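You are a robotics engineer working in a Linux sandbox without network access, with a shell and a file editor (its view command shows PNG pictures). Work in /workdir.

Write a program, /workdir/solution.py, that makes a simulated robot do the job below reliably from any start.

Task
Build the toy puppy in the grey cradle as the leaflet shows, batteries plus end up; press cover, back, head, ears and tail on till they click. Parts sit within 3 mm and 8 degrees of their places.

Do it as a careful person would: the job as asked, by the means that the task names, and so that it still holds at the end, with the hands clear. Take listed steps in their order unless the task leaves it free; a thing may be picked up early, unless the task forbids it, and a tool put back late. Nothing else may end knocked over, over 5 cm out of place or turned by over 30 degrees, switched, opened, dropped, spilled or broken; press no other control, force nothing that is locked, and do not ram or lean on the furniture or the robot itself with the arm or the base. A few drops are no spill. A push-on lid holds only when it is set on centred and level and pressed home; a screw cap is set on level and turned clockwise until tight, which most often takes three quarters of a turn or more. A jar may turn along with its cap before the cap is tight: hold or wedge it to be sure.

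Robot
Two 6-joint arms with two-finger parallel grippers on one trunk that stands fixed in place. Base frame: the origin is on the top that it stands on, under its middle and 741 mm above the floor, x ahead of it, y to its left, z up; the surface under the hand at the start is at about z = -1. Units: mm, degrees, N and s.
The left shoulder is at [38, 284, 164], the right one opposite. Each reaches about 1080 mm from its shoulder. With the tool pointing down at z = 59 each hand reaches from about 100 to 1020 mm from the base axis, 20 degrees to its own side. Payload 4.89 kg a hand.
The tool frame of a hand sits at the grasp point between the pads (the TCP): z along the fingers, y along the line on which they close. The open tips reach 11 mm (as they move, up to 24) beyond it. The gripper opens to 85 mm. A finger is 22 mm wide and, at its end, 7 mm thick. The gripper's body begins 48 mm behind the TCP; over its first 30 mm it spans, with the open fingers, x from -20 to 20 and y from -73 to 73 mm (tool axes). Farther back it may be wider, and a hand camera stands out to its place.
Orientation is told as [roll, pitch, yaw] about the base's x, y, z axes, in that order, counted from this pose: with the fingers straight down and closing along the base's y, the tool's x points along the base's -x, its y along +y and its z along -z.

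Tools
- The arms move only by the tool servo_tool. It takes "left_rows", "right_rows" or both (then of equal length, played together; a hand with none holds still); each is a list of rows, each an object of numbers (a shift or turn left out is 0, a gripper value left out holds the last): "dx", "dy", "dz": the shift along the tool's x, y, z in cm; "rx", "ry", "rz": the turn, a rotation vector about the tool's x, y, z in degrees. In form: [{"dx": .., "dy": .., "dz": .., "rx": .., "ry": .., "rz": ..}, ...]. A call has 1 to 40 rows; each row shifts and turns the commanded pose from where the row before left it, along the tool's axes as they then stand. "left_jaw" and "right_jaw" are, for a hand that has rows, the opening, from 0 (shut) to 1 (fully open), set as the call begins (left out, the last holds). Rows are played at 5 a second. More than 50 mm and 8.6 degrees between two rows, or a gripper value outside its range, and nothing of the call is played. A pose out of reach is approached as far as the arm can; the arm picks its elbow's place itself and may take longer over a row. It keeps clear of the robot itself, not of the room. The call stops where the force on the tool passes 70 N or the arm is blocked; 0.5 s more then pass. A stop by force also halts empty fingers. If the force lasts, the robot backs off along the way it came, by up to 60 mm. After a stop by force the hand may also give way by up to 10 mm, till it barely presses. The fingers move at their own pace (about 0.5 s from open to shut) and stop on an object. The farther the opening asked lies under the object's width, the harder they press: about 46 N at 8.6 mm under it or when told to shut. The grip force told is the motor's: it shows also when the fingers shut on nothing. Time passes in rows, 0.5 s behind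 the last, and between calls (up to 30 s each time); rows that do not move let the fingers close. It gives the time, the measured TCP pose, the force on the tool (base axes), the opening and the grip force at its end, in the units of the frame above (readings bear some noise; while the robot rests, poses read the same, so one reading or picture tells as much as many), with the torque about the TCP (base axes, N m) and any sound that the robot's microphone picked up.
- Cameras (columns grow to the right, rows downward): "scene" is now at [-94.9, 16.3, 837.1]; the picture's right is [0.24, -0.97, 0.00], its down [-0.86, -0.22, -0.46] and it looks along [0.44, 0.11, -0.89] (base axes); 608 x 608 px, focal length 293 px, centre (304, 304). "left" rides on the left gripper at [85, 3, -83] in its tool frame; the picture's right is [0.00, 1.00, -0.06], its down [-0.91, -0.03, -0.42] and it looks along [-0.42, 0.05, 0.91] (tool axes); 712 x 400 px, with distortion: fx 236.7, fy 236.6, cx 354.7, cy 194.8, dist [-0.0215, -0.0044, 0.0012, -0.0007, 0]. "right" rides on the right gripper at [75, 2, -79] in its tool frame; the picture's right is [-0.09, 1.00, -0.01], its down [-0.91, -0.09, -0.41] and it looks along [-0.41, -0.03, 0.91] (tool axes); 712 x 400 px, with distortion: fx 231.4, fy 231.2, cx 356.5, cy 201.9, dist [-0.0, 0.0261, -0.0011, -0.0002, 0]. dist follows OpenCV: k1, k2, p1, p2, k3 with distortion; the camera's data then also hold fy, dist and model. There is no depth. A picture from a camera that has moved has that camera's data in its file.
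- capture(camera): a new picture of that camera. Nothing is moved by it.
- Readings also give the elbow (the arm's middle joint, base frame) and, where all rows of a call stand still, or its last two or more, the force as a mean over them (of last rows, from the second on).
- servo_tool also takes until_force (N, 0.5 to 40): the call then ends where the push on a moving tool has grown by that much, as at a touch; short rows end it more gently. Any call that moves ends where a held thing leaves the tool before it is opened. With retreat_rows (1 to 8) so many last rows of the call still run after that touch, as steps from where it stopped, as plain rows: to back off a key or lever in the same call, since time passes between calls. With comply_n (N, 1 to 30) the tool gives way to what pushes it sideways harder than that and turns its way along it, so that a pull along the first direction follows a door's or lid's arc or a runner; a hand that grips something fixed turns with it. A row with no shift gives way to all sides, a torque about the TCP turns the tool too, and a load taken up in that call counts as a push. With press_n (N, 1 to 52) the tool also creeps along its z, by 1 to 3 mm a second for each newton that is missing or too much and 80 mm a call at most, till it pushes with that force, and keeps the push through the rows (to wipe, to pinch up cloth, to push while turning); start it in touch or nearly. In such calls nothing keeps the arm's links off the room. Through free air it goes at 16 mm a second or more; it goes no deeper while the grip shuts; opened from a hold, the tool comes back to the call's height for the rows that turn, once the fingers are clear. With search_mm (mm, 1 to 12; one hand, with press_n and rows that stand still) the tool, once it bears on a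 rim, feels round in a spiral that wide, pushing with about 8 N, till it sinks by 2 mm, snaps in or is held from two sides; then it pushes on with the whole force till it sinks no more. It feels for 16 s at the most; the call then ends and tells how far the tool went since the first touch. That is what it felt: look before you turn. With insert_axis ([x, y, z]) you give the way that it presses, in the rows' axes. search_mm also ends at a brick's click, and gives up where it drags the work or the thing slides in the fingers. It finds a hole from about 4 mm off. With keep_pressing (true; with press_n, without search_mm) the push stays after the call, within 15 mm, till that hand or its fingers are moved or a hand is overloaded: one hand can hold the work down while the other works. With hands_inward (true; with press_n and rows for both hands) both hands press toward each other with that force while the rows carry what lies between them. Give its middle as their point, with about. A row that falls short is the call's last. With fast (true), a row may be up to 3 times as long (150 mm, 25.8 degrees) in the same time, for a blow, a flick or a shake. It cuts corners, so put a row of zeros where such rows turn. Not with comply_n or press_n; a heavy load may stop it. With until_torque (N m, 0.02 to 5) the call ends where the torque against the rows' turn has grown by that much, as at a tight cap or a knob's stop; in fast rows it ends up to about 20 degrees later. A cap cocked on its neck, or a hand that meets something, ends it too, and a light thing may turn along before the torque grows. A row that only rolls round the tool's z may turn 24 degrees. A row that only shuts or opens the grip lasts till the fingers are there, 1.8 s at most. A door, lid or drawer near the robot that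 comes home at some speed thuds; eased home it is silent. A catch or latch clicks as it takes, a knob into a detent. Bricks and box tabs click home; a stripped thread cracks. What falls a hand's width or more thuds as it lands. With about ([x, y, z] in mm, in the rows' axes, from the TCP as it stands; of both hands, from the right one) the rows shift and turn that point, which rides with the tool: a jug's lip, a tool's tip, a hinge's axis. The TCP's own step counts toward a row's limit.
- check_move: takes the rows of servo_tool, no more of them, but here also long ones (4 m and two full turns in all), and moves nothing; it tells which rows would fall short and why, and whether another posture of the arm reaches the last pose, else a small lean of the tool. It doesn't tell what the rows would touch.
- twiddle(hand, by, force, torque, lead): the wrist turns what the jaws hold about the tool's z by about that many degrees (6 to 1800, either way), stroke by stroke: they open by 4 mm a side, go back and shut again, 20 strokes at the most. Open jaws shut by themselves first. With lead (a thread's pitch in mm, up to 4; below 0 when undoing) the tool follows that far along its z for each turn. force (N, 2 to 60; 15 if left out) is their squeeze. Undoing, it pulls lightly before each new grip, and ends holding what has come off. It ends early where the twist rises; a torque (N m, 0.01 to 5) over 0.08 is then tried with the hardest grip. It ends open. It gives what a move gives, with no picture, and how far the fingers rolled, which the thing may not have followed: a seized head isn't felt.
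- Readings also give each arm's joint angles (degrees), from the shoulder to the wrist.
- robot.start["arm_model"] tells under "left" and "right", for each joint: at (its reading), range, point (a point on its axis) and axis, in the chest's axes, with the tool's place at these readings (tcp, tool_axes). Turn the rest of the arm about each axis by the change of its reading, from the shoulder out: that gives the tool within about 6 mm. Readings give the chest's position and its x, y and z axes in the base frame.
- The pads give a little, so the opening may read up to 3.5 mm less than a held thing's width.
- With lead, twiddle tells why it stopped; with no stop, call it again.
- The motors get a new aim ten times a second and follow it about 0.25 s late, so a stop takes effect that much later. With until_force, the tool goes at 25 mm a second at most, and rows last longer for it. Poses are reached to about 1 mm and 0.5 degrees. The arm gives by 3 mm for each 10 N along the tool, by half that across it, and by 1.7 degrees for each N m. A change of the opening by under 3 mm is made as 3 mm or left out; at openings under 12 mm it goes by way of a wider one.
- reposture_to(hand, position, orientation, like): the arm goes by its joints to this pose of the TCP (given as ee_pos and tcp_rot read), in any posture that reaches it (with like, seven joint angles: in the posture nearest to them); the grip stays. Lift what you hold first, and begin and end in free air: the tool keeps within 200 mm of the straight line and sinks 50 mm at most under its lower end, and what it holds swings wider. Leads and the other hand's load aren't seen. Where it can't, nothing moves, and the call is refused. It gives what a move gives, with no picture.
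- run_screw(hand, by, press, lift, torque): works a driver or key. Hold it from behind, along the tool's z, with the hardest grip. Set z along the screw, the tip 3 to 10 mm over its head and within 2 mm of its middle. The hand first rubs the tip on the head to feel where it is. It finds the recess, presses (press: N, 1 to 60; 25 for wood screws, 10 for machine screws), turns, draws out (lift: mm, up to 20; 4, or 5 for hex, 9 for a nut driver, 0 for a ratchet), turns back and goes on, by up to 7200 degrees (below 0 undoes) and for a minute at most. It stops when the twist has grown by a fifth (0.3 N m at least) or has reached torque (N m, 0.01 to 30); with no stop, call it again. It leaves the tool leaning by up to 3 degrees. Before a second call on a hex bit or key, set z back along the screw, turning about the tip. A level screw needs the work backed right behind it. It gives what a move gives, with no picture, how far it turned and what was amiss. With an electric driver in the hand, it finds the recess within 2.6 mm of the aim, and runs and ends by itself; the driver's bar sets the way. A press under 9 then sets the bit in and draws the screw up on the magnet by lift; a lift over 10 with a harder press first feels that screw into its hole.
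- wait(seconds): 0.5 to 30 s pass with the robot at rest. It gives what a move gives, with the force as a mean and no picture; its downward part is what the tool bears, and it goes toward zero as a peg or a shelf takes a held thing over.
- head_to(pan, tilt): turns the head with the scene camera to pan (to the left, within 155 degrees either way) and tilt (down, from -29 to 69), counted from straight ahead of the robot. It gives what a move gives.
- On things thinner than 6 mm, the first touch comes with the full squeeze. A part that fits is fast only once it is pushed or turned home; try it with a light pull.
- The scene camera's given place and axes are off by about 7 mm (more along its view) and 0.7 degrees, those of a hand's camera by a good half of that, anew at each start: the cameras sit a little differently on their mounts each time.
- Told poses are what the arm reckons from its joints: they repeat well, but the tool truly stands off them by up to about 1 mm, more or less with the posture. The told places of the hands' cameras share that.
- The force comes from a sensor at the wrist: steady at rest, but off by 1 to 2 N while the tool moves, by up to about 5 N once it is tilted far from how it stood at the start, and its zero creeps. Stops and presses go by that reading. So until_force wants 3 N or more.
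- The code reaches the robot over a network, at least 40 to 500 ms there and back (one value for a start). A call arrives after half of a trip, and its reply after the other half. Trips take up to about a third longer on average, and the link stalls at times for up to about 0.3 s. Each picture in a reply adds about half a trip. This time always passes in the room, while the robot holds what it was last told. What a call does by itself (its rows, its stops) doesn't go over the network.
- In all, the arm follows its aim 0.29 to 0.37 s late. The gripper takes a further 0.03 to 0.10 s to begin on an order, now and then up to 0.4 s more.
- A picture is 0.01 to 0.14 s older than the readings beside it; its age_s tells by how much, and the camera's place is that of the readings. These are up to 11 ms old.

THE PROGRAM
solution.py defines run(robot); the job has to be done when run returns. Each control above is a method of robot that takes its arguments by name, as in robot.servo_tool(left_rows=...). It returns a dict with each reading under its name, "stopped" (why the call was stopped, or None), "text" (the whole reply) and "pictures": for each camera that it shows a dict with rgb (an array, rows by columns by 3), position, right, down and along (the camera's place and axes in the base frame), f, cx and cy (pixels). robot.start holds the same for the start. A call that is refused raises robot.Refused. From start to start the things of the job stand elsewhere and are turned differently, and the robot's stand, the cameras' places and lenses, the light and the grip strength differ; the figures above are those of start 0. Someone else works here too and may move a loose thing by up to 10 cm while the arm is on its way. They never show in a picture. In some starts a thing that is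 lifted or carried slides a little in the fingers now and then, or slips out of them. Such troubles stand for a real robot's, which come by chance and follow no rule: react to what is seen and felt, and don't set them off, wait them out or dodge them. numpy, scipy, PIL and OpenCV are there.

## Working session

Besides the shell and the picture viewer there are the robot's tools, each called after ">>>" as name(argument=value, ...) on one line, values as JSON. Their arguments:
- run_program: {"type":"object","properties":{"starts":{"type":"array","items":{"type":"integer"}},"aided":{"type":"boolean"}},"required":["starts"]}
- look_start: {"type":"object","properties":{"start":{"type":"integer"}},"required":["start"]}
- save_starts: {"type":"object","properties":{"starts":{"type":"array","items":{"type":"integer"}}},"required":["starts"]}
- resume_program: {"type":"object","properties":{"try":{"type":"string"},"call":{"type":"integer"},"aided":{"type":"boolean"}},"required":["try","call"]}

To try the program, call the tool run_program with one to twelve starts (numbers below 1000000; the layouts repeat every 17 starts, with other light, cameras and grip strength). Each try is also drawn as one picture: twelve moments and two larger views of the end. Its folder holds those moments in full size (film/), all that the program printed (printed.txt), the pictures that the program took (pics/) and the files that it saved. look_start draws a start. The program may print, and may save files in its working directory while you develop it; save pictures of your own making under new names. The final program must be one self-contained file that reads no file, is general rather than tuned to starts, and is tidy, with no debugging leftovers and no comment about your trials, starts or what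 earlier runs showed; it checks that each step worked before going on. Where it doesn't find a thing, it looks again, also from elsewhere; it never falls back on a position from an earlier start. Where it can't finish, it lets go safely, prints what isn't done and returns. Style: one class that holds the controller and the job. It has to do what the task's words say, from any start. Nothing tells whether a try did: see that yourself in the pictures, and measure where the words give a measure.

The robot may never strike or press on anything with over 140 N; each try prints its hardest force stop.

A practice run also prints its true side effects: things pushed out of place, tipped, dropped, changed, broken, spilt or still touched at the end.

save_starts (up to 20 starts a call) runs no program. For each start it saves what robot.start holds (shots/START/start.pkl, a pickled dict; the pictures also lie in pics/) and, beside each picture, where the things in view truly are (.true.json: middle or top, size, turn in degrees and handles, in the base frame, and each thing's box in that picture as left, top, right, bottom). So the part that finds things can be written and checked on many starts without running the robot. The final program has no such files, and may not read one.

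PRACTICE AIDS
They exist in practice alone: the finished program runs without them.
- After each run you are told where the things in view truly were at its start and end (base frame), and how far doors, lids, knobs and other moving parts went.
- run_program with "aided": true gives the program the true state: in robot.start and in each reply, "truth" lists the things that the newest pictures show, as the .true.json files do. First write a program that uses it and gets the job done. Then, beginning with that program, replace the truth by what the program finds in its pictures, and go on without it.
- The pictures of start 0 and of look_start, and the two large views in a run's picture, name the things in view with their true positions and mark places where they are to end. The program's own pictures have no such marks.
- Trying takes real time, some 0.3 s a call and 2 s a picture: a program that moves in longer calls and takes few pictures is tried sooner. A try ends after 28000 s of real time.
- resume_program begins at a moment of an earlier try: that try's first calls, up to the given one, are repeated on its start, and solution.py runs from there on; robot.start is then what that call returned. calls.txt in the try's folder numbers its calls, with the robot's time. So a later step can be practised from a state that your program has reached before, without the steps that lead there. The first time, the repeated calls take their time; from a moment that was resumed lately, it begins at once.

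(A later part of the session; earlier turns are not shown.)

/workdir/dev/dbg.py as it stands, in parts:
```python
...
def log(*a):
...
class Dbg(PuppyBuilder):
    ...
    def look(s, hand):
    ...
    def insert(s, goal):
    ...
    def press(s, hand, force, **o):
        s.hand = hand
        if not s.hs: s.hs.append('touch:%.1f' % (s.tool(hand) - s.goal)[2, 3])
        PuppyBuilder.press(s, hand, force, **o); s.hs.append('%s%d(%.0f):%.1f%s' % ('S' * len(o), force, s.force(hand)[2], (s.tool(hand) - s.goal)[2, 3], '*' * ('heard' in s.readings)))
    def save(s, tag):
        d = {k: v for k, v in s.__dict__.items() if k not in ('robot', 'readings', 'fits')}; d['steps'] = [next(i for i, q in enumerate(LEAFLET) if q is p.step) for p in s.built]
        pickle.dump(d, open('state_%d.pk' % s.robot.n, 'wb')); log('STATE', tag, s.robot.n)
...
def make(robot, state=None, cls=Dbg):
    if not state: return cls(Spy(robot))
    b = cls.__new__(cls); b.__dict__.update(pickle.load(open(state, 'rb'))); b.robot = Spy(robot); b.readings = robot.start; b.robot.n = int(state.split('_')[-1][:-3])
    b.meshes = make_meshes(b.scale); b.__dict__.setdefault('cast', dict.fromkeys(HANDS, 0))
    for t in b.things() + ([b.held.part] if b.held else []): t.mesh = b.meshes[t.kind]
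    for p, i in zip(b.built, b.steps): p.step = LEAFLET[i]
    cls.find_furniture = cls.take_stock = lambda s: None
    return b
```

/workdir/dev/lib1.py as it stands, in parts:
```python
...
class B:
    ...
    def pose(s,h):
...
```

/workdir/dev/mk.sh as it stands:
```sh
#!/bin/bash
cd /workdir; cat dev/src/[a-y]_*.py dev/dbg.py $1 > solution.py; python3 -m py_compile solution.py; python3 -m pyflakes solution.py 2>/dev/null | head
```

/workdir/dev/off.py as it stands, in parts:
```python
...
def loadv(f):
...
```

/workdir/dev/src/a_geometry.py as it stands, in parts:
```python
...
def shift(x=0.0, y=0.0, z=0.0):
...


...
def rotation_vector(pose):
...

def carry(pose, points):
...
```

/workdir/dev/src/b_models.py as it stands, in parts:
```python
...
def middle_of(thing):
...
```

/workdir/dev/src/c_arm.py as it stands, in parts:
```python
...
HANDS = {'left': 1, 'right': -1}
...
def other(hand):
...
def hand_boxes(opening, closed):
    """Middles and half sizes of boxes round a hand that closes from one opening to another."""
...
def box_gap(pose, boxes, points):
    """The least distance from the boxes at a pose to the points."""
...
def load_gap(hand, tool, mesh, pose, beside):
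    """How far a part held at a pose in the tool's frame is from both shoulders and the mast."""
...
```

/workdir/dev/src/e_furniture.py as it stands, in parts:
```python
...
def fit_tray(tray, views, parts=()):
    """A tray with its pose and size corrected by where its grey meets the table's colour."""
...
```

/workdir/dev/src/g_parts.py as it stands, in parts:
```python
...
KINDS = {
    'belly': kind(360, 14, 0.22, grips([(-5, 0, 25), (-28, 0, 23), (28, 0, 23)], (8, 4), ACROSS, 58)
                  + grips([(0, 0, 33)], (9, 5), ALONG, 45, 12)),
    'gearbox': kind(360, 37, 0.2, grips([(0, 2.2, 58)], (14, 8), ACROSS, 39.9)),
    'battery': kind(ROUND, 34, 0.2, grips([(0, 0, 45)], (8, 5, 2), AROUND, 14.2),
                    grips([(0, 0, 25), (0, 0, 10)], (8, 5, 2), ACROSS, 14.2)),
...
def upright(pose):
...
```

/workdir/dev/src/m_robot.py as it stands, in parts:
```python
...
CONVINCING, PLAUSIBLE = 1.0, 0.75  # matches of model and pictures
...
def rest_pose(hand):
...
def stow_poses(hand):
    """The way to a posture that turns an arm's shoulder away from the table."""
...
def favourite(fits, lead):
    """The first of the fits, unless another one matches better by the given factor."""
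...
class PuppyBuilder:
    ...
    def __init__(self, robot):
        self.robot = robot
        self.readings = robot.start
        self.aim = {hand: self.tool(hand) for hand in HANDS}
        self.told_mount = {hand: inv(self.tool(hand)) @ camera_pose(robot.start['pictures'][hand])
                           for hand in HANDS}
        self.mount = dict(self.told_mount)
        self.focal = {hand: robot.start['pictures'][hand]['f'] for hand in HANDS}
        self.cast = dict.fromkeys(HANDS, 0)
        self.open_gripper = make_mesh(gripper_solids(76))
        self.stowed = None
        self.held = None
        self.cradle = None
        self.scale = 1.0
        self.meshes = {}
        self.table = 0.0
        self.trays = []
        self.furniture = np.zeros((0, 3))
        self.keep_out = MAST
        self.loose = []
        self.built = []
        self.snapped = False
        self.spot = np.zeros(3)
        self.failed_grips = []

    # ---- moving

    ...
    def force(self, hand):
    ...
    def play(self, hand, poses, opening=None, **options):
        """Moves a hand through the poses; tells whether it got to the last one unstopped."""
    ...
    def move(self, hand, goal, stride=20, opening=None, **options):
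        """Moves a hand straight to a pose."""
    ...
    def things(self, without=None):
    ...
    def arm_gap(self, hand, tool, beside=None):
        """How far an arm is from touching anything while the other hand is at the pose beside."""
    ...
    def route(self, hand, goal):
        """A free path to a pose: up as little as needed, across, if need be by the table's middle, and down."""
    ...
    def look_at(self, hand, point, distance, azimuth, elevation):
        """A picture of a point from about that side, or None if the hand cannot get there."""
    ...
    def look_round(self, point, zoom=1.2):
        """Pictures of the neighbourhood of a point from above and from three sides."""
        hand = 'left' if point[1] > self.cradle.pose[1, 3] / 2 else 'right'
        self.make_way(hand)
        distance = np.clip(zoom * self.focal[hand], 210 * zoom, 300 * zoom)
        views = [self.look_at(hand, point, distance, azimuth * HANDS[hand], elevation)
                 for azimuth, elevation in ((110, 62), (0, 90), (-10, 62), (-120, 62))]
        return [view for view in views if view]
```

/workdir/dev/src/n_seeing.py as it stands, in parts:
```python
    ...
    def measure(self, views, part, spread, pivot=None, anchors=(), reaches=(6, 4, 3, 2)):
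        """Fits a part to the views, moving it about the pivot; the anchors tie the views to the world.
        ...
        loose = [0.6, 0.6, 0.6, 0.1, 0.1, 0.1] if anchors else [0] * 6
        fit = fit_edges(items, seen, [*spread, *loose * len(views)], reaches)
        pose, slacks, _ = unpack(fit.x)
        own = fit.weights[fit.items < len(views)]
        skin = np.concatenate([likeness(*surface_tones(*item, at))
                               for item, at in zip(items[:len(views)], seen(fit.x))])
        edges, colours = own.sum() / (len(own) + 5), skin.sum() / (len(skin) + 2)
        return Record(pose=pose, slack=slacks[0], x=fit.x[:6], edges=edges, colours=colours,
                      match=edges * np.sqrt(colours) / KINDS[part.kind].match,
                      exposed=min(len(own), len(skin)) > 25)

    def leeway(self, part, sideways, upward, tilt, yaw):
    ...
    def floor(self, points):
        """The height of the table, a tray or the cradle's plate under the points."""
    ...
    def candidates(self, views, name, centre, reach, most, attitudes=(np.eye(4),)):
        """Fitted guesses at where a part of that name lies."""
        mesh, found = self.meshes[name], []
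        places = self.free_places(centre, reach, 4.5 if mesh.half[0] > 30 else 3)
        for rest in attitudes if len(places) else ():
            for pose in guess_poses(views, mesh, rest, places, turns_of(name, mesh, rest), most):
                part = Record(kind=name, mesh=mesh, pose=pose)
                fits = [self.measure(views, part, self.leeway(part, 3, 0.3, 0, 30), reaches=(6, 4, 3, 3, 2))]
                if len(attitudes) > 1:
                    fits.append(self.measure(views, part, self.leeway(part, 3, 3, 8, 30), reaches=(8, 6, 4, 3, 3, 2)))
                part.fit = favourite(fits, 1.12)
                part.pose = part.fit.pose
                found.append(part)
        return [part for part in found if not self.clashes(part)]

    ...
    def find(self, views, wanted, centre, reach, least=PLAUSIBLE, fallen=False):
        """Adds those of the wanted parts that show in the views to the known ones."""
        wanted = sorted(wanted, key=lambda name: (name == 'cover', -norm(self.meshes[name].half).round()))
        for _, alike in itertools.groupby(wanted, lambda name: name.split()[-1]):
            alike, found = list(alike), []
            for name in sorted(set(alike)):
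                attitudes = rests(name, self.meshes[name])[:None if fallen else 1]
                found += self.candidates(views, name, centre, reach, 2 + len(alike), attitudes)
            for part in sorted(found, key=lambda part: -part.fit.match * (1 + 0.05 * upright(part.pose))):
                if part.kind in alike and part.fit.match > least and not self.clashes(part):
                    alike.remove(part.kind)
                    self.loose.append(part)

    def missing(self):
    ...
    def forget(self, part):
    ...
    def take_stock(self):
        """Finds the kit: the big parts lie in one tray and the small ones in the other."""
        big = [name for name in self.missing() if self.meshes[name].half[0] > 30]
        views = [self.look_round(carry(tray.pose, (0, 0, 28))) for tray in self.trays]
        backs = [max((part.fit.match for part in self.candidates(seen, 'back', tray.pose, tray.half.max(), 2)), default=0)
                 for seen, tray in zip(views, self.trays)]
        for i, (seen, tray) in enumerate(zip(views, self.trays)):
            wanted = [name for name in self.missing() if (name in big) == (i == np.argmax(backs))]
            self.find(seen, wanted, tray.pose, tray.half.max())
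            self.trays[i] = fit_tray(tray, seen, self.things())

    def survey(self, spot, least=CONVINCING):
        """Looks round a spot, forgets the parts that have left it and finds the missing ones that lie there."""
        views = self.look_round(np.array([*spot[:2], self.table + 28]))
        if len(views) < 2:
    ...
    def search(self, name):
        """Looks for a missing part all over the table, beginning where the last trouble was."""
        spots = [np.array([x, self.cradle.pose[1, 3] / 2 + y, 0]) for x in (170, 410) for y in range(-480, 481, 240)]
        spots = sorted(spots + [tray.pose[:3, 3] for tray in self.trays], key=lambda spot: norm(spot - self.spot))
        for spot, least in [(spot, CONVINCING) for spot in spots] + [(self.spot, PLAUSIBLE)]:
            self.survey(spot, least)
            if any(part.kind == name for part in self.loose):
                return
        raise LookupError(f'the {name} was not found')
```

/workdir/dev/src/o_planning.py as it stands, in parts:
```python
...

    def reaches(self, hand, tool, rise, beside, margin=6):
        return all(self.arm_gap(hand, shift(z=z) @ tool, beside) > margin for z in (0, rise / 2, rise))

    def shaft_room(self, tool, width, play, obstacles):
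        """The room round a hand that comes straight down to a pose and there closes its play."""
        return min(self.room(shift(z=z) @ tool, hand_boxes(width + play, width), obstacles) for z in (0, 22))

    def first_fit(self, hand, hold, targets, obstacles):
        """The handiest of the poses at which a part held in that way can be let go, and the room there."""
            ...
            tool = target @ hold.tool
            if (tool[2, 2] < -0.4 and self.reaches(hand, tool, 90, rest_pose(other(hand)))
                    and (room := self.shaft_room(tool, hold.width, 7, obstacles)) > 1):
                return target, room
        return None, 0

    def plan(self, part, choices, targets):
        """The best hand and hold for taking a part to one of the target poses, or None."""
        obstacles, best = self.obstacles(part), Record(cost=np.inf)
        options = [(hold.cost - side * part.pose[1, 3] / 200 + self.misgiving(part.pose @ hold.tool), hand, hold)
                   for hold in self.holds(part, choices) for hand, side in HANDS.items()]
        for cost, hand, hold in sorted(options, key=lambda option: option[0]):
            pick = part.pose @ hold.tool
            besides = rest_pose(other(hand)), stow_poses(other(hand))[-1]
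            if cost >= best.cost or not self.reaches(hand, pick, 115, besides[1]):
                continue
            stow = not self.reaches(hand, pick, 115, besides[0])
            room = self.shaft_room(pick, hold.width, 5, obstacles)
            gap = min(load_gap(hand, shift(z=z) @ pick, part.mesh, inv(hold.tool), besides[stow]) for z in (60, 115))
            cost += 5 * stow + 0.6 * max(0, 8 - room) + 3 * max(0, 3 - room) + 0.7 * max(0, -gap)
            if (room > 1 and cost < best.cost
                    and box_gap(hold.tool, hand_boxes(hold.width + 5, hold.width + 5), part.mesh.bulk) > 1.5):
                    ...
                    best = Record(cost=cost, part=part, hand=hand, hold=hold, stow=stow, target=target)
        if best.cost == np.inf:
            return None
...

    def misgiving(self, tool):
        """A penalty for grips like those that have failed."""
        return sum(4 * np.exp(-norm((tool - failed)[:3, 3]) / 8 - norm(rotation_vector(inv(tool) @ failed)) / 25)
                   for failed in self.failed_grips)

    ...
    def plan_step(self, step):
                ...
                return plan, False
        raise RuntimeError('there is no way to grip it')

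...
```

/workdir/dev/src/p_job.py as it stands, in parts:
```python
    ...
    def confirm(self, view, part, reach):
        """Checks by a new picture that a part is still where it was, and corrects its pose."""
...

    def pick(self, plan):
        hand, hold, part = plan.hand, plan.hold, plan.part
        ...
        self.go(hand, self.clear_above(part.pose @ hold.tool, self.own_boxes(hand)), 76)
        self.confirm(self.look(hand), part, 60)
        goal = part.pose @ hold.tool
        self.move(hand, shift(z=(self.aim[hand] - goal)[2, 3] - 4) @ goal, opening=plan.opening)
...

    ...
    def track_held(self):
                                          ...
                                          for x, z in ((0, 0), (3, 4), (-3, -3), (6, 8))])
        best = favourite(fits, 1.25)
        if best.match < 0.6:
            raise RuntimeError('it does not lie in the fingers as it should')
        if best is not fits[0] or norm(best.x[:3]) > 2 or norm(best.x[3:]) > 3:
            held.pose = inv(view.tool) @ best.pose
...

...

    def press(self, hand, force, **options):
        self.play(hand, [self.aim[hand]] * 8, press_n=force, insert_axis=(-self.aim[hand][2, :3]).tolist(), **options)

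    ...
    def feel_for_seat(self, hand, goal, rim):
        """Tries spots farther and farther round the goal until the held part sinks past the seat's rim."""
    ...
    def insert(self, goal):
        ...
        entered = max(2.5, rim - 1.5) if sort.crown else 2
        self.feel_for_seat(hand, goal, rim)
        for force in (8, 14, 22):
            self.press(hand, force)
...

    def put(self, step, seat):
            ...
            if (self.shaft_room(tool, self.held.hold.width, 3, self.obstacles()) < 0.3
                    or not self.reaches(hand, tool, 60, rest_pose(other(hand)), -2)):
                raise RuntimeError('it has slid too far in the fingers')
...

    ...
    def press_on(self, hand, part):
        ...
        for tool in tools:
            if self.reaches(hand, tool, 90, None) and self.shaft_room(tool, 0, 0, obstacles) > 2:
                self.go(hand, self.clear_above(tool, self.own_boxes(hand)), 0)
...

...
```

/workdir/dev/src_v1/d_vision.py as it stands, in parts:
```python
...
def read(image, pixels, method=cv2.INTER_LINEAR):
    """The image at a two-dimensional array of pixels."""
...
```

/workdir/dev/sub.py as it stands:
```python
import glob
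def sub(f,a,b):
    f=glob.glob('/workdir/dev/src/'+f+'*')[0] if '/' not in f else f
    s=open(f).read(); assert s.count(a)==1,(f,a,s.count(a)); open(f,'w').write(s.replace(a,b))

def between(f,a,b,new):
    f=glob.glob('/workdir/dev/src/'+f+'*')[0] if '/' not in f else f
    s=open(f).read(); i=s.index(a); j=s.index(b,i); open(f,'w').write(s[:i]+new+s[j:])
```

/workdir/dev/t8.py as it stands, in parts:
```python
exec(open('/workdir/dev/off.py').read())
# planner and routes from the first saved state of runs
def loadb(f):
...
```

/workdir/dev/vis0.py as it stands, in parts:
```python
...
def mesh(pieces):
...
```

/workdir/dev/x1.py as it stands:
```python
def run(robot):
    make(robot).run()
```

View /tmp/a.jpg

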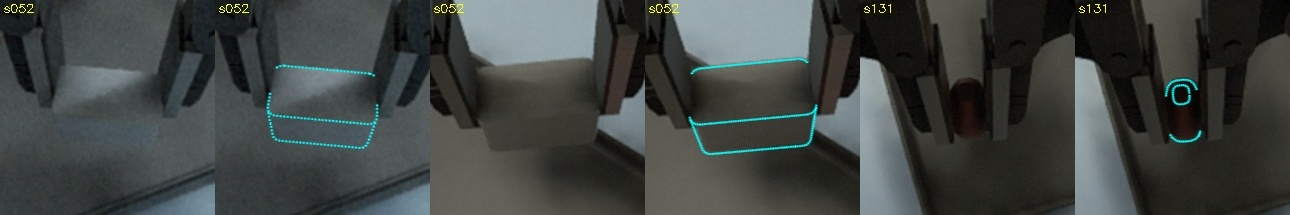

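```bash
cd /workdir && cat > /tmp/e.py <<'E'
import sys; sys.path.insert(0,'/workdir/dev')
from sub import *
# evidence and plausibility
sub('n_','''                      match=edges * np.sqrt(colours) / KINDS[part.kind].match,
''','''                      match=edges * np.sqrt(colours) / KINDS[part.kind].match,
                      evidence=(own - 0.2).sum() * np.sqrt(colours),
''')
sub('n_','''                if len(attitudes) > 1:
                    fits.append(self.measure(views, part, self.leeway(part, 3, 3, 8, 30), reaches=(8, 6, 4, 3, 3, 2)))
''','''                if len(attitudes) > 1:
                    askew = self.measure(views, part, self.leeway(part, 3, 3, 8, 30), reaches=(8, 6, 4, 3, 3, 2))
                    corners = carry(askew.pose, mesh.corners)
                    fits += [askew] * bool(-4.5 < (corners[:, 2] - self.floor(corners)).min() < 8)
''')
sub('n_',"-part.fit.match * (1 + 0.05 * upright(part.pose))","-part.fit.evidence * (1 + 0.1 * upright(part.pose))")
between('n_',"        spots = sorted(spots + [tray","            self.survey(spot, least)",'''        spots = [spot for group in ([tray.pose[:3, 3] for tray in self.trays], spots)
                 for spot in sorted(group, key=lambda spot: norm(spot - self.spot))]
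        for spot, least in [(spot, CONVINCING) for spot in spots] + [(self.spot, PLAUSIBLE)]:
''')
sub('n_',"beginning where the last trouble was.","first in the trays, then outward from the last trouble.")
sub('n_','''            self.trays[i] = fit_tray(tray, seen, self.things())
''','''            self.trays[i] = fit_tray(tray, seen, self.things())
        for tray in self.trays:
            if self.missing():
                self.survey(tray.pose[:3, 3])
''')
sub('m_','''        self.failed_grips = []
''','''        self.failed_grips = []
        self.bearings = itertools.cycle((0, 0, 25, -25))
''')
between('m_',"        views = [self.look_at(hand, point, distance, azimuth * HANDS[hand], elevation)","                 for azimuth, elevation in ((110",'''        bearing = next(self.bearings)
        views = [self.look_at(hand, point, distance, (azimuth + bearing) * HANDS[hand], elevation)
''')
# reach
between('o_',"    def reaches(self","    def shaft_room",'''    def elbow_room(self, hand, tool, rise, beside):
        """The least gap of an arm on its way straight down to a pose."""
        return min(self.arm_gap(hand, shift(z=z) @ tool, beside) for z in (0, rise / 2, rise))

''')
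sub('o_',"self.reaches(hand, tool, 90, rest_pose(other(hand)))","self.elbow_room(hand, tool, 90, rest_pose(other(hand))) > 6")
sub('p_',"or not self.reaches(hand, tool, 60, rest_pose(other(hand)), -2)","or self.elbow_room(hand, tool, 60, rest_pose(other(hand))) < -2")
sub('p_',"self.reaches(hand, tool, 90, None)","self.elbow_room(hand, tool, 90, None) > 6")
between('o_',"        for cost, hand, hold in sorted(options","        if best.cost == np.inf",'''        for cost, hand, hold in sorted(options, key=lambda option: option[0]):
            if cost >= best.cost:
                break
            trouble, stow = self.pick_cost(hand, part, hold, obstacles)
            if cost + trouble < best.cost:
                target, room = self.first_fit(hand, hold, targets, obstacles)
                cost += trouble + 3 * max(0, 2 - room)
                if room and cost < best.cost:
                    best = Record(cost=cost, part=part, hand=hand, hold=hold, stow=stow, target=target)
''')
sub('o_','''    def plan(self, part''','''    def pick_cost(self, hand, part, hold, obstacles):
        """How awkward it is to pick a part up in that way, and whether the other arm is to be stowed for it."""
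        tool, besides = part.pose @ hold.tool, (rest_pose(other(hand)), stow_poses(other(hand))[-1])
        if (widest := self.elbow_room(hand, tool, 115, besides[1])) < 6:
            return np.inf, False
        room = self.shaft_room(tool, hold.width, 5, obstacles)
        if room < 1 or box_gap(hold.tool, hand_boxes(hold.width + 5, hold.width + 5), part.mesh.bulk) < 1.5:
            return np.inf, False
        stow = bool(self.elbow_room(hand, tool, 115, besides[0]) < 6)
        gap = min(load_gap(hand, shift(z=z) @ tool, part.mesh, inv(hold.tool), besides[stow]) for z in (60, 115))
        shortfalls = np.maximum(0, [8 - room, 3 - room, -gap, 20 - widest])
        return 5 * stow + shortfalls @ [0.6, 3, 0.7, 0.7], stow

    def plan(self, part''')
sub('o_',"hold.cost - side * part.pose[1, 3] / 200 + self.misgiving","hold.cost + np.exp(-side * part.pose[1, 3] / 160) + self.misgiving")
sub('o_',"sum(4 * np.exp(-norm((tool - failed)[:3, 3]) / 8 - norm(rotation_vector(inv(tool) @ failed)) / 25)","sum(5 * np.exp(-norm((tool - failed)[:3, 3]) / 12 - norm(rotation_vector(inv(tool) @ failed)) / 35)")
sub('o_','''        raise RuntimeError('there is no way to grip it')''','''        self.spot = middle_of(parts[0])
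        self.forget(parts[0])
        raise RuntimeError('there is no way to grip it')''')
# tracking and tare
sub('p_',"        if best.match < 0.6:\n            raise RuntimeError('it does not lie","        if best.match < 0.4:\n            raise RuntimeError('it does not lie")
sub('p_',"if best is not fits[0] or norm(best.x[:3]) > 2 or norm(best.x[3:]) > 3:","if best.match > PLAUSIBLE and (best is not fits[0] or norm(best.x[:3]) > 2 or norm(best.x[3:]) > 3):")
sub('p_',"best = favourite(fits, 1.25)","best = favourite(fits, 1.15 + 0.25 / max(fits[0].match, 0.1))")
sub('p_','''        self.play(hand, [self.aim[hand]] * 8, press_n=force, insert_axis=(-self.aim[hand][2, :3]).tolist(), **options)''',
'''        """Presses straight down."""
        self.play(hand, [self.aim[hand]] * 8, press_n=min(force + self.tare, 52),
                  insert_axis=(-self.aim[hand][2, :3]).tolist())''')
sub('p_',"def press(self, hand, force, **options):","def press(self, hand, force):")
sub('p_','''        self.feel_for_seat(hand, goal, rim)
''','''        self.tare = max(0.0, float(self.force(hand)[2]))
        self.feel_for_seat(hand, goal, rim)
''')
sub('m_','''        self.snapped = False
''','''        self.snapped = False
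        self.tare = 0.0
''')
E
python3 /tmp/e.py; bash dev/mk.sh dev/x1.py
(python3 dev/t8.py runs/020_start{16,12,13,6,7} & python3 dev/t8.py runs/020_start{4,5,0} runs/017_start15 runs/016_start{9,10} runs/015_start2; wait) 2>&1 | tail -20
cat > dev/t9.py <<'E'
__name__='x'
exec(open('/workdir/dev/t8.py').read())
import re
# how well do the other loose parts match in the picture taken above each pick?
M=[]
for d in sys.argv[1:]:
    L=open(d+'/log.txt').read()
    for n,s in re.findall(r'PLAN #(\d+) .*?look (s\d+)',L,re.S):
        if not os.path.exists(d+'/state_%s.pk'%n): continue
        b=loadb(d+'/state_%s.pk'%n); v=loadv(d+'/'+s+'.pkl'); v.tones-=b.cast[v.hand]
        for p in b.loose:
            dist=norm((middle_of(p)-v.tool[:3,3])[:2])
            if dist<170:
                f=b.measure([v],p,b.leeway(p,2,0,0,8)); M.append((f.match if f.exposed else 9,p.kind,d[-2:],s,round(dist)))
M.sort(); print(len(M),sum(m[0]==9 for m in M),[(round(float(m[0]),2),*m[1:]) for m in M[:16]])
E
python3 dev/t9.py runs/020_start*
```

```text
start16 bel:r0/w48/30S cov:r0/w43/5 hea:l50/w58/4 ear:r12/w14/4 ear:r25/w14/6  34
start4 bel:r12/w44/14 lef:r0/w30/13S rig:r0/w30/13S  37
start12 bel:l12/w54/18 gap-belly -2 -4 lef:r0/w28/4 lef:r12/w28/5 tai:r-12/w17/5 col:r0/w32/5 ear:l-12/w12/18S ear:l38/w11/25S  30
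start5 bel:l-12/w47/20 gap-belly 40 3 ear:r12/w14/4  31
start0 bel:r0/w56/15S  15
start13 bel:r0/w60/18S lef:l0/w31/13S tai:r12/w19/4 ear:r25/w21/13 ear:r50/w13/9  27
start15 bel:r-25/w45/22 rig:l25/w30/6 ear:l0/w12/9  22
start6 bel:r25/w46/25 lef:l0/w31/5  19
start7 lef:r-25/w32/43S ear:l12/w22/10 ear:r12/w14/19S  37
start9 cov:r0/w37/5 lef:r0/w28/4 lef:r0/w28/4 ear:l0/w11/23S  43
start10 bel:l25/w62/8 lef:r25/w32/4 ear:r25/w22/12 ASIDE ear:r-38/w22/14 [ 405. -435.] 35
start2 bel:l38/w57/13 ASIDE lef:r0/w18/1 [ 198. -105.]ear:r12/w13/5 ear:l0/w13/16S  24
559 43 [(0.08, 'collar', 't3', 's106', 4), (1.19, 'ear', '16', 's129', 5), (1.2, 'cover', 't0', 's050', 2), (1.22, 'cover', 't4', 's034', 137), (1.26, 'back', 't5', 's018', 158), (1.26, 'tail', 't5', 's074', 163), (1.36, 'cover', 't4', 's050', 0), (1.38, 'cover', '16', 's050', 1), (1.38, 'ear', 't0', 's058', 83), (1.4, 'ear', '16', 's074', 59), (1.44, 'tail', 't0', 's058', 105), (1.46, 'cover', '16', 's042', 94), (1.47, 'cover', 't0', 's034', 81), (1.47, 'ear', '16', 's121', 68), (1.48, 'cover', 't4', 's042', 86), (1.5, 'ear', 't4', 's130', 1)]
```

```bash
cd /workdir && cat > /tmp/e.py <<'E'
import sys; sys.path.insert(0,'/workdir/dev')
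from sub import *
sub('o_',"part.pose[1, 3] / 160)","part.pose[1, 3] / 125)")
sub('o_',"20 - widest])","12 - widest])")
sub('o_',"[0.6, 3, 0.7, 0.7]","[0.6, 3, 0.7, 0.5]")
sub('p_','''    def pick(self, plan):''','''    def confirm_neighbours(self, view, part):
        """Checks by a picture that nothing has been moved round a part, perhaps into the fingers' way."""
        for thing in self.loose:
            if thing is not part and norm(middle_of(thing) - middle_of(part)) < 170:
                fit = self.measure([view], thing, self.leeway(thing, 2, 0, 0, 8))
                if fit.exposed and fit.match < 0.55:
                    self.spot = middle_of(thing)
                    self.forget(thing)
                    raise RuntimeError(f'the {thing.kind} beside it has been moved')

    def pick(self, plan):''')
sub('p_','''        self.confirm(self.look(hand), part, 60)
''','''        view = self.look(hand)
        self.confirm(view, part, 60)
        self.confirm_neighbours(view, part)
''')
sub('/workdir/dev/dbg.py',"if k not in ('robot', 'readings', 'fits')}","if k not in ('robot', 'readings', 'fits', 'bearings')}")
sub('/workdir/dev/dbg.py',"b.__dict__.setdefault('cast'","b.bearings = itertools.cycle((25, -25, 0, 0)); b.tare = 0.0; b.__dict__.setdefault('cast'")
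sub('/workdir/dev/dbg.py',"PuppyBuilder.press(s, hand, force, **o);","PuppyBuilder.press(s, hand, force);")
E
python3 /tmp/e.py; grep -l "slipped" runs/*/printed.txt; grep -h -B8 "slipped" runs/01[345]*/log.txt | tr -s ' ' | cut -c1-150 | grep -v " look " | head -12
for r in 020_start0 020_start4 017_start15; do grep "^PLAN\|track \|TRACK" runs/$r/log.txt | awk '/^PLAN/{n=0;next}{n++} /TRACK/{print n,$0}' | tr -s ' ' | cut -c1-90; done
```

```text
runs/015_start16/printed.txt
 #124 t403 r 12 [424. -18.5 25.2] lean [31.8 21. ] yaw -61.3 err [ 0. -0.4 -0.7] F [ 0.8 0.9 -0.4] w 80.5 {'until_force': 5} 
 fit belly s044 x [ 0.4 -0.1 0. 0. 0. -0.5] e 0.29 c 0.72 m 1.12 
 #126 t405 r 4 [424. -18.9 24.5] lean [32.1 20.8] yaw -61.3 err [0.2 0. 0.4] F [0.52 0.52 0.14] w 61.9 
 #127 t406 r 3 [424.2 -18.9 36.9] lean [31.9 20.9] yaw -61.5 err [-0.4 -0.1 -0.1] F [ 0.3 -0.3 -1.1] w 61.9 {'until_force': 20} 
 #128 t409 r 10 [423.8 -19. 131.8] lean [31.8 20.7] yaw -61.4 err [-0.7 -0.3 -0.4] F [-0.1 0.6 -1.6] w 61.9 
TRACK belly first 2.38 best 2.38 [ 0.4 -0. 1.8] [ 0.5 -0.4 -0.6]
TROUBLE #130 RuntimeError('it slipped out of the fingers')
2 TRACK left leg first 1.92 best 1.97 [-1.2 0.1 -0.5] [-3.3 -0.2 -0.5]
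2 TRACK back first 2.09 best 2.09 [0.3 0.7 3.2] [-0.4 0.4 0.3]
2 TRACK collar first 2.11 best 2.23 [-1.2 0. 1.9] [ 0. -1. -0.]
2 TRACK belly first 1.83 best 1.92 [-0.9 -0.2 3.6] [0.4 2.7 0.5]
2 TRACK right leg first 2.19 best 2.19 [-0.4 0.5 -1.3] [-3.3 0.5 -1.1]
2 TRACK ear first 1.10 best 1.62 [ 2.3 -0.2 3. ] [-0.1 2. -0.2]
3 TRACK battery first 1.14 best 1.90 [-1.3 0.2 -1.5] [ 0.1 16. -0. ]
1 TRACK cover first 0.81 best 0.87 [0. 0. 0.] [ 0. 0. -0.]
2 TRACK back first 2.17 best 2.17 [-0.2 -0. 3. ] [-0.2 -0.2 -0.1]
2 TRACK collar first 0.93 best 0.98 [0. 0. 0.] [-0. 0. 0.]
2 TRACK ear first 0.87 best 1.78 [0.7 0.1 3. ] [-0.3 -2.7 0.4]
```

```bash
cd /workdir && cat > dev/x3.py <<'E'
SETS=[('gearbox','cover','left leg','tail','head'),('battery','right leg','collar','ear'),('belly','battery','cover','back')]
class X(Dbg):
    drops=None; skipped=()
    def steps_left(s): return [q for q in Dbg.steps_left(s) if id(q) not in s.skipped]
    def go(s, hand, goal, opening=None):
        if s.held and s.held.part.kind in s.drops and (path:=s.route(hand,goal)):
            k=s.held.part.kind; s.drops.remove(k); n=max(1,int(len(path)*s.rng.uniform(.1,.8)))
            s.play(hand,path[:n]); h=s.held; s.held=None; s.play(hand,path[n:n+2],h.hold.width+8); s.move(hand,shift(z=15)@s.aim[hand]); s.held=h
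            log('NOTE DROP',k,'#%d'%s.robot.n,s.tool(hand)[:3,3].round()); s.move(hand,s.aim[hand],opening=0)
        return Dbg.go(s,hand,goal,opening)
    def survey(s,*a):
        before=list(s.loose); Dbg.survey(s,*a)
        for p in s.loose:
            if not any(p is q for q in before): log('NOTE found',p.kind,middle_of(p).round(),'up',p.pose[2,:3].round(1),'m %.2f'%p.fit.match,'true',[(t['centre'],t['tilt']) for t in s.robot.last.get('truth') or [] if p.kind in t['name'] and norm(t['centre']-middle_of(p))<40])
    def work_on(s,step):
        if not s.drops and not s.last_kind==step.name: raise KeyboardInterrupt
        s.last_kind=step.name; Dbg.work_on(s,step)
    def build(s):
        while True:
            try: return Dbg.build(s)
            except KeyboardInterrupt: s.steps_left=lambda:[]; return
            except (RuntimeError,LookupError) as e:
                q=s.steps_left()[0]; log('NOTE GIVE UP',q.name,e); print('GIVE UP',q.name,e)
                if q.name in('belly','back','head') or s.held: s.steps_left=lambda:[]; return
                s.skipped+=(id(q),); X.find_furniture=X.take_stock=lambda s:None
def run(robot):
    b=make(robot,cls=X); seed=int(abs(np.sum(robot.start['left_ee_pos'])*10+robot.start['pictures']['left']['f']*10)); b.rng=np.random.default_rng(seed)
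    b.drops=list(SETS[seed%3]); log('NOTE SET',b.drops); b.run()
E
bash dev/mk.sh dev/x3.py
```

```text
(no output)
```

>>> run_program(starts=[6,36,37,38,39,40], aided=true)

```text
start 6: the program ran to its end; ended at 1563 s after 523 calls; force stops 0; side effects: none; picture: runs/021_start6/film.png
truly, at the start (base frame, mm): belly shell middle [233.0, -436.0, 23.0], turned 108.0 degrees; tested gearbox middle [320.0, -467.0, 42.0], turned 10.0 degrees; green battery middle [304.0, 257.0, 28.0], turned -75.0 degrees; green battery middle [329.0, 212.0, 28.0], turned 153.0 degrees; left leg middle [149.0, 210.0, 41.0], turned 98.0 degrees; left leg middle [242.0, 171.0, 41.0], turned -25.0 degrees; right leg middle [219.0, 249.0, 41.0], turned -155.0 degrees; right leg middle [186.0, 113.0, 41.0], turned -59.0 degrees; red collar middle [391.0, 113.0, 7.0], turned -160.0 degrees; battery cover middle [367.0, 175.0, 12.0], turned 47.0 degrees; back shell middle [388.0, -412.0, 45.0], turned 95.0 degrees; puppy head middle [286.0, -335.0, 29.0], turned 161.0 degrees; brown ear middle [194.0, 38.0, 17.0], turned -137.0 degrees; brown ear middle [232.0, 64.0, 17.0], turned 154.0 degrees; puppy tail middle [300.0, 93.0, 26.0], turned 55.0 degrees; puppy leaflet middle [634.0, -121.0, 123.0], turned -90.0 degrees
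truly, at the end (base frame, mm): belly shell middle [309.0, -135.0, 68.0], turned -93.0 degrees; left leg middle [278.0, -76.0, 46.0], turned -93.0 degrees; left leg middle [270.0, -181.0, 46.0], turned -93.0 degrees; right leg middle [348.0, -81.0, 46.0], turned -94.0 degrees; right leg middle [341.0, -186.0, 46.0], turned -93.0 degrees; red collar middle [391.0, 113.0, 7.0], turned -160.0 degrees; back shell middle [309.0, -135.0, 121.0], turned -93.0 degrees; puppy head middle [286.0, -335.0, 29.0], turned 161.0 degrees; brown ear middle [194.0, 38.0, 17.0], turned -137.0 degrees; brown ear middle [232.0, 64.0, 17.0], turned 154.0 degrees; puppy tail middle [300.0, 93.0, 26.0], turned 55.0 degrees; body tray middle [303.0, -422.0, 5.0], turned -83.0 degrees; toy bed middle [300.0, 778.0, 19.0], turned -94.0 degrees
belly: it slipped out of the fingers; trying again
battery: it slipped out of the fingers; trying again
cover: it slipped out of the fingers; trying again
back: it slipped out of the fingers; trying again
The puppy is built.

start 36: the program ran to its end; ended at 2108 s after 634 calls; force stops 0; side effects: pp leg1 was dropped, not set down; picture: runs/021_start36/film.png
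truly, at the start (base frame, mm): belly shell middle [216.0, 340.0, 15.0], turned 90.0 degrees; tested gearbox middle [310.0, 245.0, 34.0], turned 3.0 degrees; green battery middle [444.0, -174.0, 19.0], turned 83.0 degrees; green battery middle [447.0, -212.0, 19.0], turned 99.0 degrees; left leg middle [234.0, -211.0, 33.0], turned 142.0 degrees; left leg middle [271.0, -279.0, 33.0], turned -2.0 degrees; right leg middle [319.0, -197.0, 33.0], turned -178.0 degrees; right leg middle [322.0, -281.0, 33.0], turned -168.0 degrees; red collar middle [429.0, -348.0, 0.0], turned -133.0 degrees; battery cover middle [440.0, -278.0, 5.0], turned -67.0 degrees; back shell middle [384.0, 331.0, 36.0], turned 79.0 degrees; puppy head middle [303.0, 408.0, 20.0], turned 115.0 degrees; brown ear middle [250.0, -349.0, 9.0], turned 20.0 degrees; brown ear middle [286.0, -346.0, 9.0], turned -91.0 degrees; puppy tail middle [380.0, -364.0, 18.0], turned -22.0 degrees; puppy leaflet middle [632.0, 5.0, 132.0], turned -79.0 degrees
truly, at the end (base frame, mm): belly shell middle [322.0, 23.0, 58.0], turned -85.0 degrees; tested gearbox middle [190.0, 152.0, 14.0], turned -91.0 degrees; left leg middle [189.0, -23.0, 0.0], turned -87.0 degrees; left leg middle [283.0, 74.0, 37.0], turned -85.0 degrees; right leg middle [361.0, -21.0, 36.0], turned -85.0 degrees; right leg middle [351.0, 81.0, 36.0], turned -85.0 degrees; red collar middle [317.0, 77.0, 133.0], turned 103.0 degrees; back shell middle [322.0, 23.0, 109.0], turned -85.0 degrees; puppy head middle [316.0, 88.0, 164.0], turned -84.0 degrees; brown ear middle [250.0, -349.0, 9.0], turned 20.0 degrees; brown ear middle [286.0, -346.0, 9.0], turned -91.0 degrees; puppy tail middle [405.0, -195.0, 2.0], turned 89.0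 degrees; body tray middle [310.0, 325.0, -3.0], turned -91.0 degrees
gearbox: it is no longer where it was; trying again
gearbox: it slipped out of the fingers; trying again
gearbox: there is no way to grip it; trying again
gearbox: there is no way to grip it; trying again
gearbox: there is no way to grip it; trying again
gearbox: there is no way to grip it; trying again
gearbox: there is no way to grip it; trying again
gearbox: there is no way to grip it; trying again
gearbox: there is no way to grip it; trying again
GIVE UP gearbox the gearbox could not be fitted
cover: it slipped out of the fingers; trying again
left leg: it slipped out of the fingers; trying again
left leg: there is no way to grip it; trying again
left leg: there is no way to grip it; trying again
left leg: there is no way to grip it; trying again
left leg: there is no way to grip it; trying again
left leg: there is no way to grip it; trying again
left leg: there is no way to grip it; trying again
left leg: there is no way to grip it; trying again
left leg: there is no way to grip it; trying again
left leg: there is no way to grip it; trying again
GIVE UP left leg the left leg could not be fitted
tail: it slipped out of the fingers; trying again
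tail: there is no way to grip it; trying again
tail: there is no way to grip it; trying again
tail: there is no way to grip it; trying again
tail: there is no way to grip it; trying again
tail: there is no way to grip it; trying again
tail: there is no way to grip it; trying again
tail: there is no way to grip it; trying again
GIVE UP tail the tail could not be fitted
head: it slipped out of the fingers; trying again
The puppy is built.

start 37: the program ran to its end; ended at 4240 s after 1121 calls; force stops 0; side effects: pp gearbox was dropped, not set down; picture: runs/021_start37/film.png
truly, at the start (base frame, mm): belly shell middle [278.0, 450.0, 23.0], turned 82.0 degrees; tested gearbox middle [337.0, 361.0, 42.0], turned -19.0 degrees; green battery middle [387.0, -126.0, 28.0], turned -164.0 degrees; green battery middle [374.0, -167.0, 28.0], turned 42.0 degrees; left leg middle [302.0, -225.0, 41.0], turned -179.0 degrees; left leg middle [243.0, -231.0, 41.0], turned 42.0 degrees; right leg middle [298.0, -152.0, 41.0], turned 151.0 degrees; right leg middle [206.0, -171.0, 41.0], turned 49.0 degrees; red collar middle [407.0, -295.0, 8.0], turned 78.0 degrees; battery cover middle [394.0, -235.0, 13.0], turned 131.0 degrees; back shell middle [427.0, 384.0, 44.0], turned -103.0 degrees; puppy head middle [357.0, 466.0, 29.0], turned -66.0 degrees; brown ear middle [249.0, -282.0, 18.0], turned 135.0 degrees; puppy tail middle [319.0, -310.0, 26.0], turned 73.0 degrees; body tray middle [344.0, 413.0, 5.0], turned -109.0 degrees; limb tray middle [294.0, -230.0, 5.0], turned -82.0 degrees
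truly, at the end (base frame, mm): belly shell middle [334.0, 110.0, 67.0], turned -91.0 degrees; tested gearbox middle [375.0, 260.0, 25.0], turned 47.0 degrees; left leg middle [298.0, 63.0, 45.0], turned -92.0 degrees; left leg middle [301.0, 166.0, 45.0], turned -91.0 degrees; right leg middle [367.0, 63.0, 46.0], turned -91.0 degrees; right leg middle [370.0, 164.0, 45.0], turned -90.0 degrees; red collar middle [335.0, 164.0, 143.0], turned 76.0 degrees; back shell middle [334.0, 110.0, 118.0], turned -91.0 degrees; puppy head middle [335.0, 175.0, 173.0], turned -92.0 degrees; brown ear middle [203.0, -305.0, 18.0], turned 72.0 degrees; brown ear middle [249.0, -282.0, 18.0], turned 135.0 degrees; puppy tail middle [415.0, -33.0, 8.0], turned 85.0 degrees; body tray middle [344.0, 413.0, 5.0], turned -109.0 degrees
gearbox: it slipped out of the fingers; trying again
gearbox: it is no longer where it was; trying again
gearbox: there is no way to grip it; trying again
gearbox: there is no way to grip it; trying again
gearbox: there is no way to grip it; trying again
gearbox: there is no way to grip it; trying again
gearbox: there is no way to grip it; trying again
gearbox: there is no way to grip it; trying again
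GIVE UP gearbox the gearbox could not be fitted
cover: it slipped out of the fingers; trying again
left leg: it slipped out of the fingers; trying again
tail: it slipped out of the fingers; trying again
tail: there is no way to grip it; trying again
tail: there is no way to grip it; trying again
tail: there is no way to grip it; trying again
tail: there is no way to grip it; trying again
tail: there is no way to grip it; trying again
tail: there is no way to grip it; trying again
tail: there is no way to grip it; trying again
tail: there is no way to grip it; trying again
GIVE UP tail the tail could not be fitted
head: it slipped out of the fingers; trying again
head: it has slid too far in the fingers; trying again
The puppy is built.

start 38: the program ran to its end; ended at 2039 s after 575 calls; force stops 0; side effects: none; picture: runs/021_start38/film.png
truly, at the start (base frame, mm): belly shell middle [274.0, -425.0, 20.0], turned 89.0 degrees; tested gearbox middle [346.0, -484.0, 39.0], turned 3.0 degrees; green battery middle [295.0, 347.0, 25.0], turned 55.0 degrees; green battery middle [319.0, 300.0, 25.0], turned -136.0 degrees; left leg middle [189.0, 196.0, 38.0], turned 113.0 degrees; right leg middle [216.0, 293.0, 38.0], turned 92.0 degrees; right leg middle [246.0, 240.0, 38.0], turned 146.0 degrees; red collar middle [380.0, 163.0, 5.0], turned -148.0 degrees; battery cover middle [349.0, 220.0, 10.0], turned 69.0 degrees; back shell middle [429.0, -412.0, 42.0], turned -95.0 degrees; puppy head middle [357.0, -350.0, 26.0], turned -105.0 degrees; brown ear middle [203.0, 107.0, 15.0], turned -22.0 degrees; brown ear middle [268.0, 140.0, 15.0], turned -125.0 degrees; puppy tail middle [309.0, 190.0, 23.0], turned -117.0 degrees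; body tray middle [348.0, -426.0, 3.0], turned -89.0 degrees; puppy leaflet middle [625.0, 39.0, 119.0], turned -91.0 degrees
truly, at the end (base frame, mm): belly shell middle [310.0, -84.0, 64.0], turned -84.0 degrees; tested gearbox middle [281.0, -481.0, 20.0], turned -135.0 degrees; left leg middle [271.0, -34.0, 42.0], turned -84.0 degrees; left leg middle [281.0, -135.0, 42.0], turned -84.0 degrees; right leg middle [349.0, -128.0, 42.0], turned -85.0 degrees; right leg middle [338.0, -27.0, 42.0], turned -85.0 degrees; red collar middle [380.0, 163.0, 5.0], turned -148.0 degrees; battery cover middle [316.0, -146.0, 91.0], turned -84.0 degrees; back shell middle [475.0, -198.0, 25.0], turned 87.0 degrees; puppy head middle [405.0, -375.0, 26.0], turned 180.0 degrees; brown ear middle [203.0, 107.0, 15.0], turned -22.0 degrees; brown ear middle [268.0, 140.0, 15.0], turned -125.0 degrees; puppy tail middle [309.0, 190.0, 23.0], turned -117.0 degrees; body tray middle [348.0, -426.0, 3.0], turned -90.0 degrees
gearbox: it is no longer where it was; trying again
gearbox: it slipped out of the fingers; trying again
gearbox: it is no longer where it was; trying again
gearbox: it slipped out of the fingers; trying again
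gearbox: there is no way to grip it; trying again
gearbox: there is no way to grip it; trying again
gearbox: there is no way to grip it; trying again
GIVE UP gearbox the gearbox could not be fitted
battery: the left hand did not get to its place; trying again
cover: it slipped out of the fingers; trying again
left leg: it slipped out of the fingers; trying again
back: it slipped out of the fingers; trying again
back: there is no way to grip it; trying again
back: there is no way to grip it; trying again
back: there is no way to grip it; trying again
back: there is no way to grip it; trying again
back: there is no way to grip it; trying again
back: there is no way to grip it; trying again
back: there is no way to grip it; trying again
back: there is no way to grip it; trying again
GIVE UP back the back could not be fitted
The puppy is built.

start 39: the program crashed; ended at 1362 s after 501 calls; force stops 0; side effects: none; picture: runs/021_start39/film.png
truly, at the start (base frame, mm): belly shell middle [229.0, 354.0, 20.0], turned 81.0 degrees; tested gearbox middle [303.0, 288.0, 39.0], turned 165.0 degrees; green battery middle [433.0, -120.0, 24.0], turned 35.0 degrees; green battery middle [437.0, -163.0, 24.0], turned 139.0 degrees; left leg middle [370.0, -181.0, 38.0], turned -134.0 degrees; left leg middle [282.0, -219.0, 38.0], turned 147.0 degrees; right leg middle [368.0, -121.0, 38.0], turned 9.0 degrees; right leg middle [297.0, -122.0, 38.0], turned -121.0 degrees; red collar middle [443.0, -301.0, 4.0], turned -118.0 degrees; battery cover middle [451.0, -215.0, 9.0], turned -11.0 degrees; back shell middle [384.0, 325.0, 42.0], turned -93.0 degrees; puppy head middle [315.0, 399.0, 25.0], turned 87.0 degrees; brown ear middle [288.0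, -279.0, 14.0], turned -21.0 degrees; brown ear middle [353.0, -267.0, 14.0], turned -56.0 degrees; puppy tail middle [394.0, -264.0, 23.0], turned -83.0 degrees; puppy leaflet middle [620.0, 34.0, 118.0], turned -87.0 degrees
truly, at the end (base frame, mm): belly shell middle [272.0, 58.0, 66.0], turned -83.0 degrees; tested gearbox middle [269.0, 76.0, 91.0], turned -173.0 degrees; green battery middle [271.0, -8.0, 75.0], turned -148.0 degrees; green battery middle [288.0, -6.0, 75.0], turned -36.0 degrees; left leg middle [229.0, 111.0, 43.0], turned -85.0 degrees; left leg middle [242.0, 4.0, 43.0], turned -84.0 degrees; right leg middle [421.0, -47.0, 35.0], turned 91.0 degrees; right leg middle [301.0, 123.0, 45.0], turned -83.0 degrees; red collar middle [443.0, -301.0, 4.0], turned -118.0 degrees; battery cover middle [329.0, -159.0, 9.0], turned -157.0 degrees; back shell middle [384.0, 325.0, 42.0], turned -93.0 degrees; puppy head middle [314.0, 412.0, 25.0], turned 125.0 degrees; brown ear middle [288.0, -279.0, 14.0], turned -21.0 degrees; brown ear middle [353.0, -267.0, 14.0], turned -56.0 degrees; puppy tail middle [394.0, -264.0, 23.0], turned -83.0 degrees; body tray middle [307.0, 343.0, 1.0], turned -92.0 degrees
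belly: it slipped out of the fingers; trying again
battery: it slipped out of the fingers; trying again
cover: it slipped out of the fingers; trying again
GIVE UP cover the cover could not be fitted
Traceback (most recent call last):
  File "solution.py", line 1924, in run
    b.drops=list(SETS[seed%3]); log('NOTE SET',b.drops); b.run()
                                                         ~~~~~^^
  File "solution.py", line 1790, in run
    self.build()
    ~~~~~~~~~~^^
  File "solution.py", line 1916, in build
    try: return Dbg.build(s)
                ~~~~~~~~~^^^
  File "solution.py", line 1767, in build
    self.work_on(self.steps_left()[0])
    ~~~~~~~~~~~~^^^^^^^^^^^^^^^^^^^^^^
  File "solution.py", line 1913, in work_on
    s.last_kind=step.name; Dbg.work_on(s,step)
                           ~~~~~~~~~~~^^^^^^^^
  File "solution.py", line 1881, in work_on
    try: return PuppyBuilder.work_on(s, step)
                ~~~~~~~~~~~~~~~~~~~~^^^^^^^^^
  File "solution.py", line 1741, in work_on
    self.put(step, plan.target)
    ~~~~~~~~^^^^^^^^^^^^^^^^^^^
  File "solution.py", line 1680, in put
    return self.check_seated(hand, self.let_go(), step, seat)
           ~~~~~~~~~~~~~~~~~^^^^^^^^^^^^^^^^^^^^^^^^^^^^^^^^^
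  File "solution.py", line 1718, in check_seated
    self.loose += [part] * (part.fit.match > CONVINCING)
                  ~~~~~~~^~~~~~~~~~~~~~~~~~~~~~~~~~~~~~~
TypeError: can't multiply sequence by non-int of type 'numpy.bool'

start 40: the program ran to its end; ended at 628 s after 153 calls; force stops 0; side effects: none; picture: runs/021_start40/film.png
truly, at the start (base frame, mm): belly shell middle [233.0, -436.0, 23.0], turned 108.0 degrees; tested gearbox middle [320.0, -467.0, 42.0], turned 10.0 degrees; green battery middle [304.0, 257.0, 28.0], turned -75.0 degrees; green battery middle [329.0, 212.0, 28.0], turned 153.0 degrees; left leg middle [149.0, 210.0, 41.0], turned 98.0 degrees; left leg middle [242.0, 171.0, 41.0], turned -25.0 degrees; right leg middle [219.0, 249.0, 41.0], turned -155.0 degrees; right leg middle [186.0, 113.0, 41.0], turned -59.0 degrees; red collar middle [391.0, 113.0, 7.0], turned -160.0 degrees; battery cover middle [367.0, 175.0, 12.0], turned 47.0 degrees; back shell middle [388.0, -412.0, 45.0], turned 95.0 degrees; puppy head middle [286.0, -335.0, 29.0], turned 161.0 degrees; brown ear middle [194.0, 38.0, 17.0], turned -137.0 degrees; brown ear middle [232.0, 64.0, 17.0], turned 154.0 degrees; puppy tail middle [300.0, 93.0, 26.0], turned 55.0 degrees; puppy leaflet middle [634.0, -121.0, 123.0], turned -90.0 degrees
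truly, at the end (base frame, mm): belly shell middle [369.0, -260.0, 32.0], turned -163.0 degrees; tested gearbox middle [320.0, -467.0, 42.0], turned 10.0 degrees; green battery middle [304.0, 257.0, 28.0], turned -75.0 degrees; green battery middle [329.0, 212.0, 28.0], turned 153.0 degrees; left leg middle [149.0, 210.0, 41.0], turned 98.0 degrees; left leg middle [242.0, 171.0, 41.0], turned -25.0 degrees; right leg middle [219.0, 249.0, 41.0], turned -155.0 degrees; right leg middle [186.0, 113.0, 41.0], turned -59.0 degrees; red collar middle [391.0, 113.0, 7.0], turned -160.0 degrees; battery cover middle [367.0, 175.0, 12.0], turned 47.0 degrees; back shell middle [450.0, -60.0, 41.0], turned 120.0 degrees; puppy head middle [284.0, -338.0, 29.0], turned 162.0 degrees; brown ear middle [194.0, 38.0, 17.0], turned -137.0 degrees; brown ear middle [232.0, 64.0, 17.0], turned 154.0 degrees; puppy tail middle [300.0, 93.0, 26.0], turned 55.0 degrees; body tray middle [303.0, -422.0, 5.0], turned -83.0 degrees
belly: it slipped out of the fingers; trying again
belly: it is no longer where it was; trying again
belly: it slipped out of the fingers; trying again
belly: there is no way to grip it; trying again
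belly: there is no way to grip it; trying again
belly: there is no way to grip it; trying again
belly: there is no way to grip it; trying again
belly: there is no way to grip it; trying again
GIVE UP belly the belly could not be fitted
The puppy is built.
```

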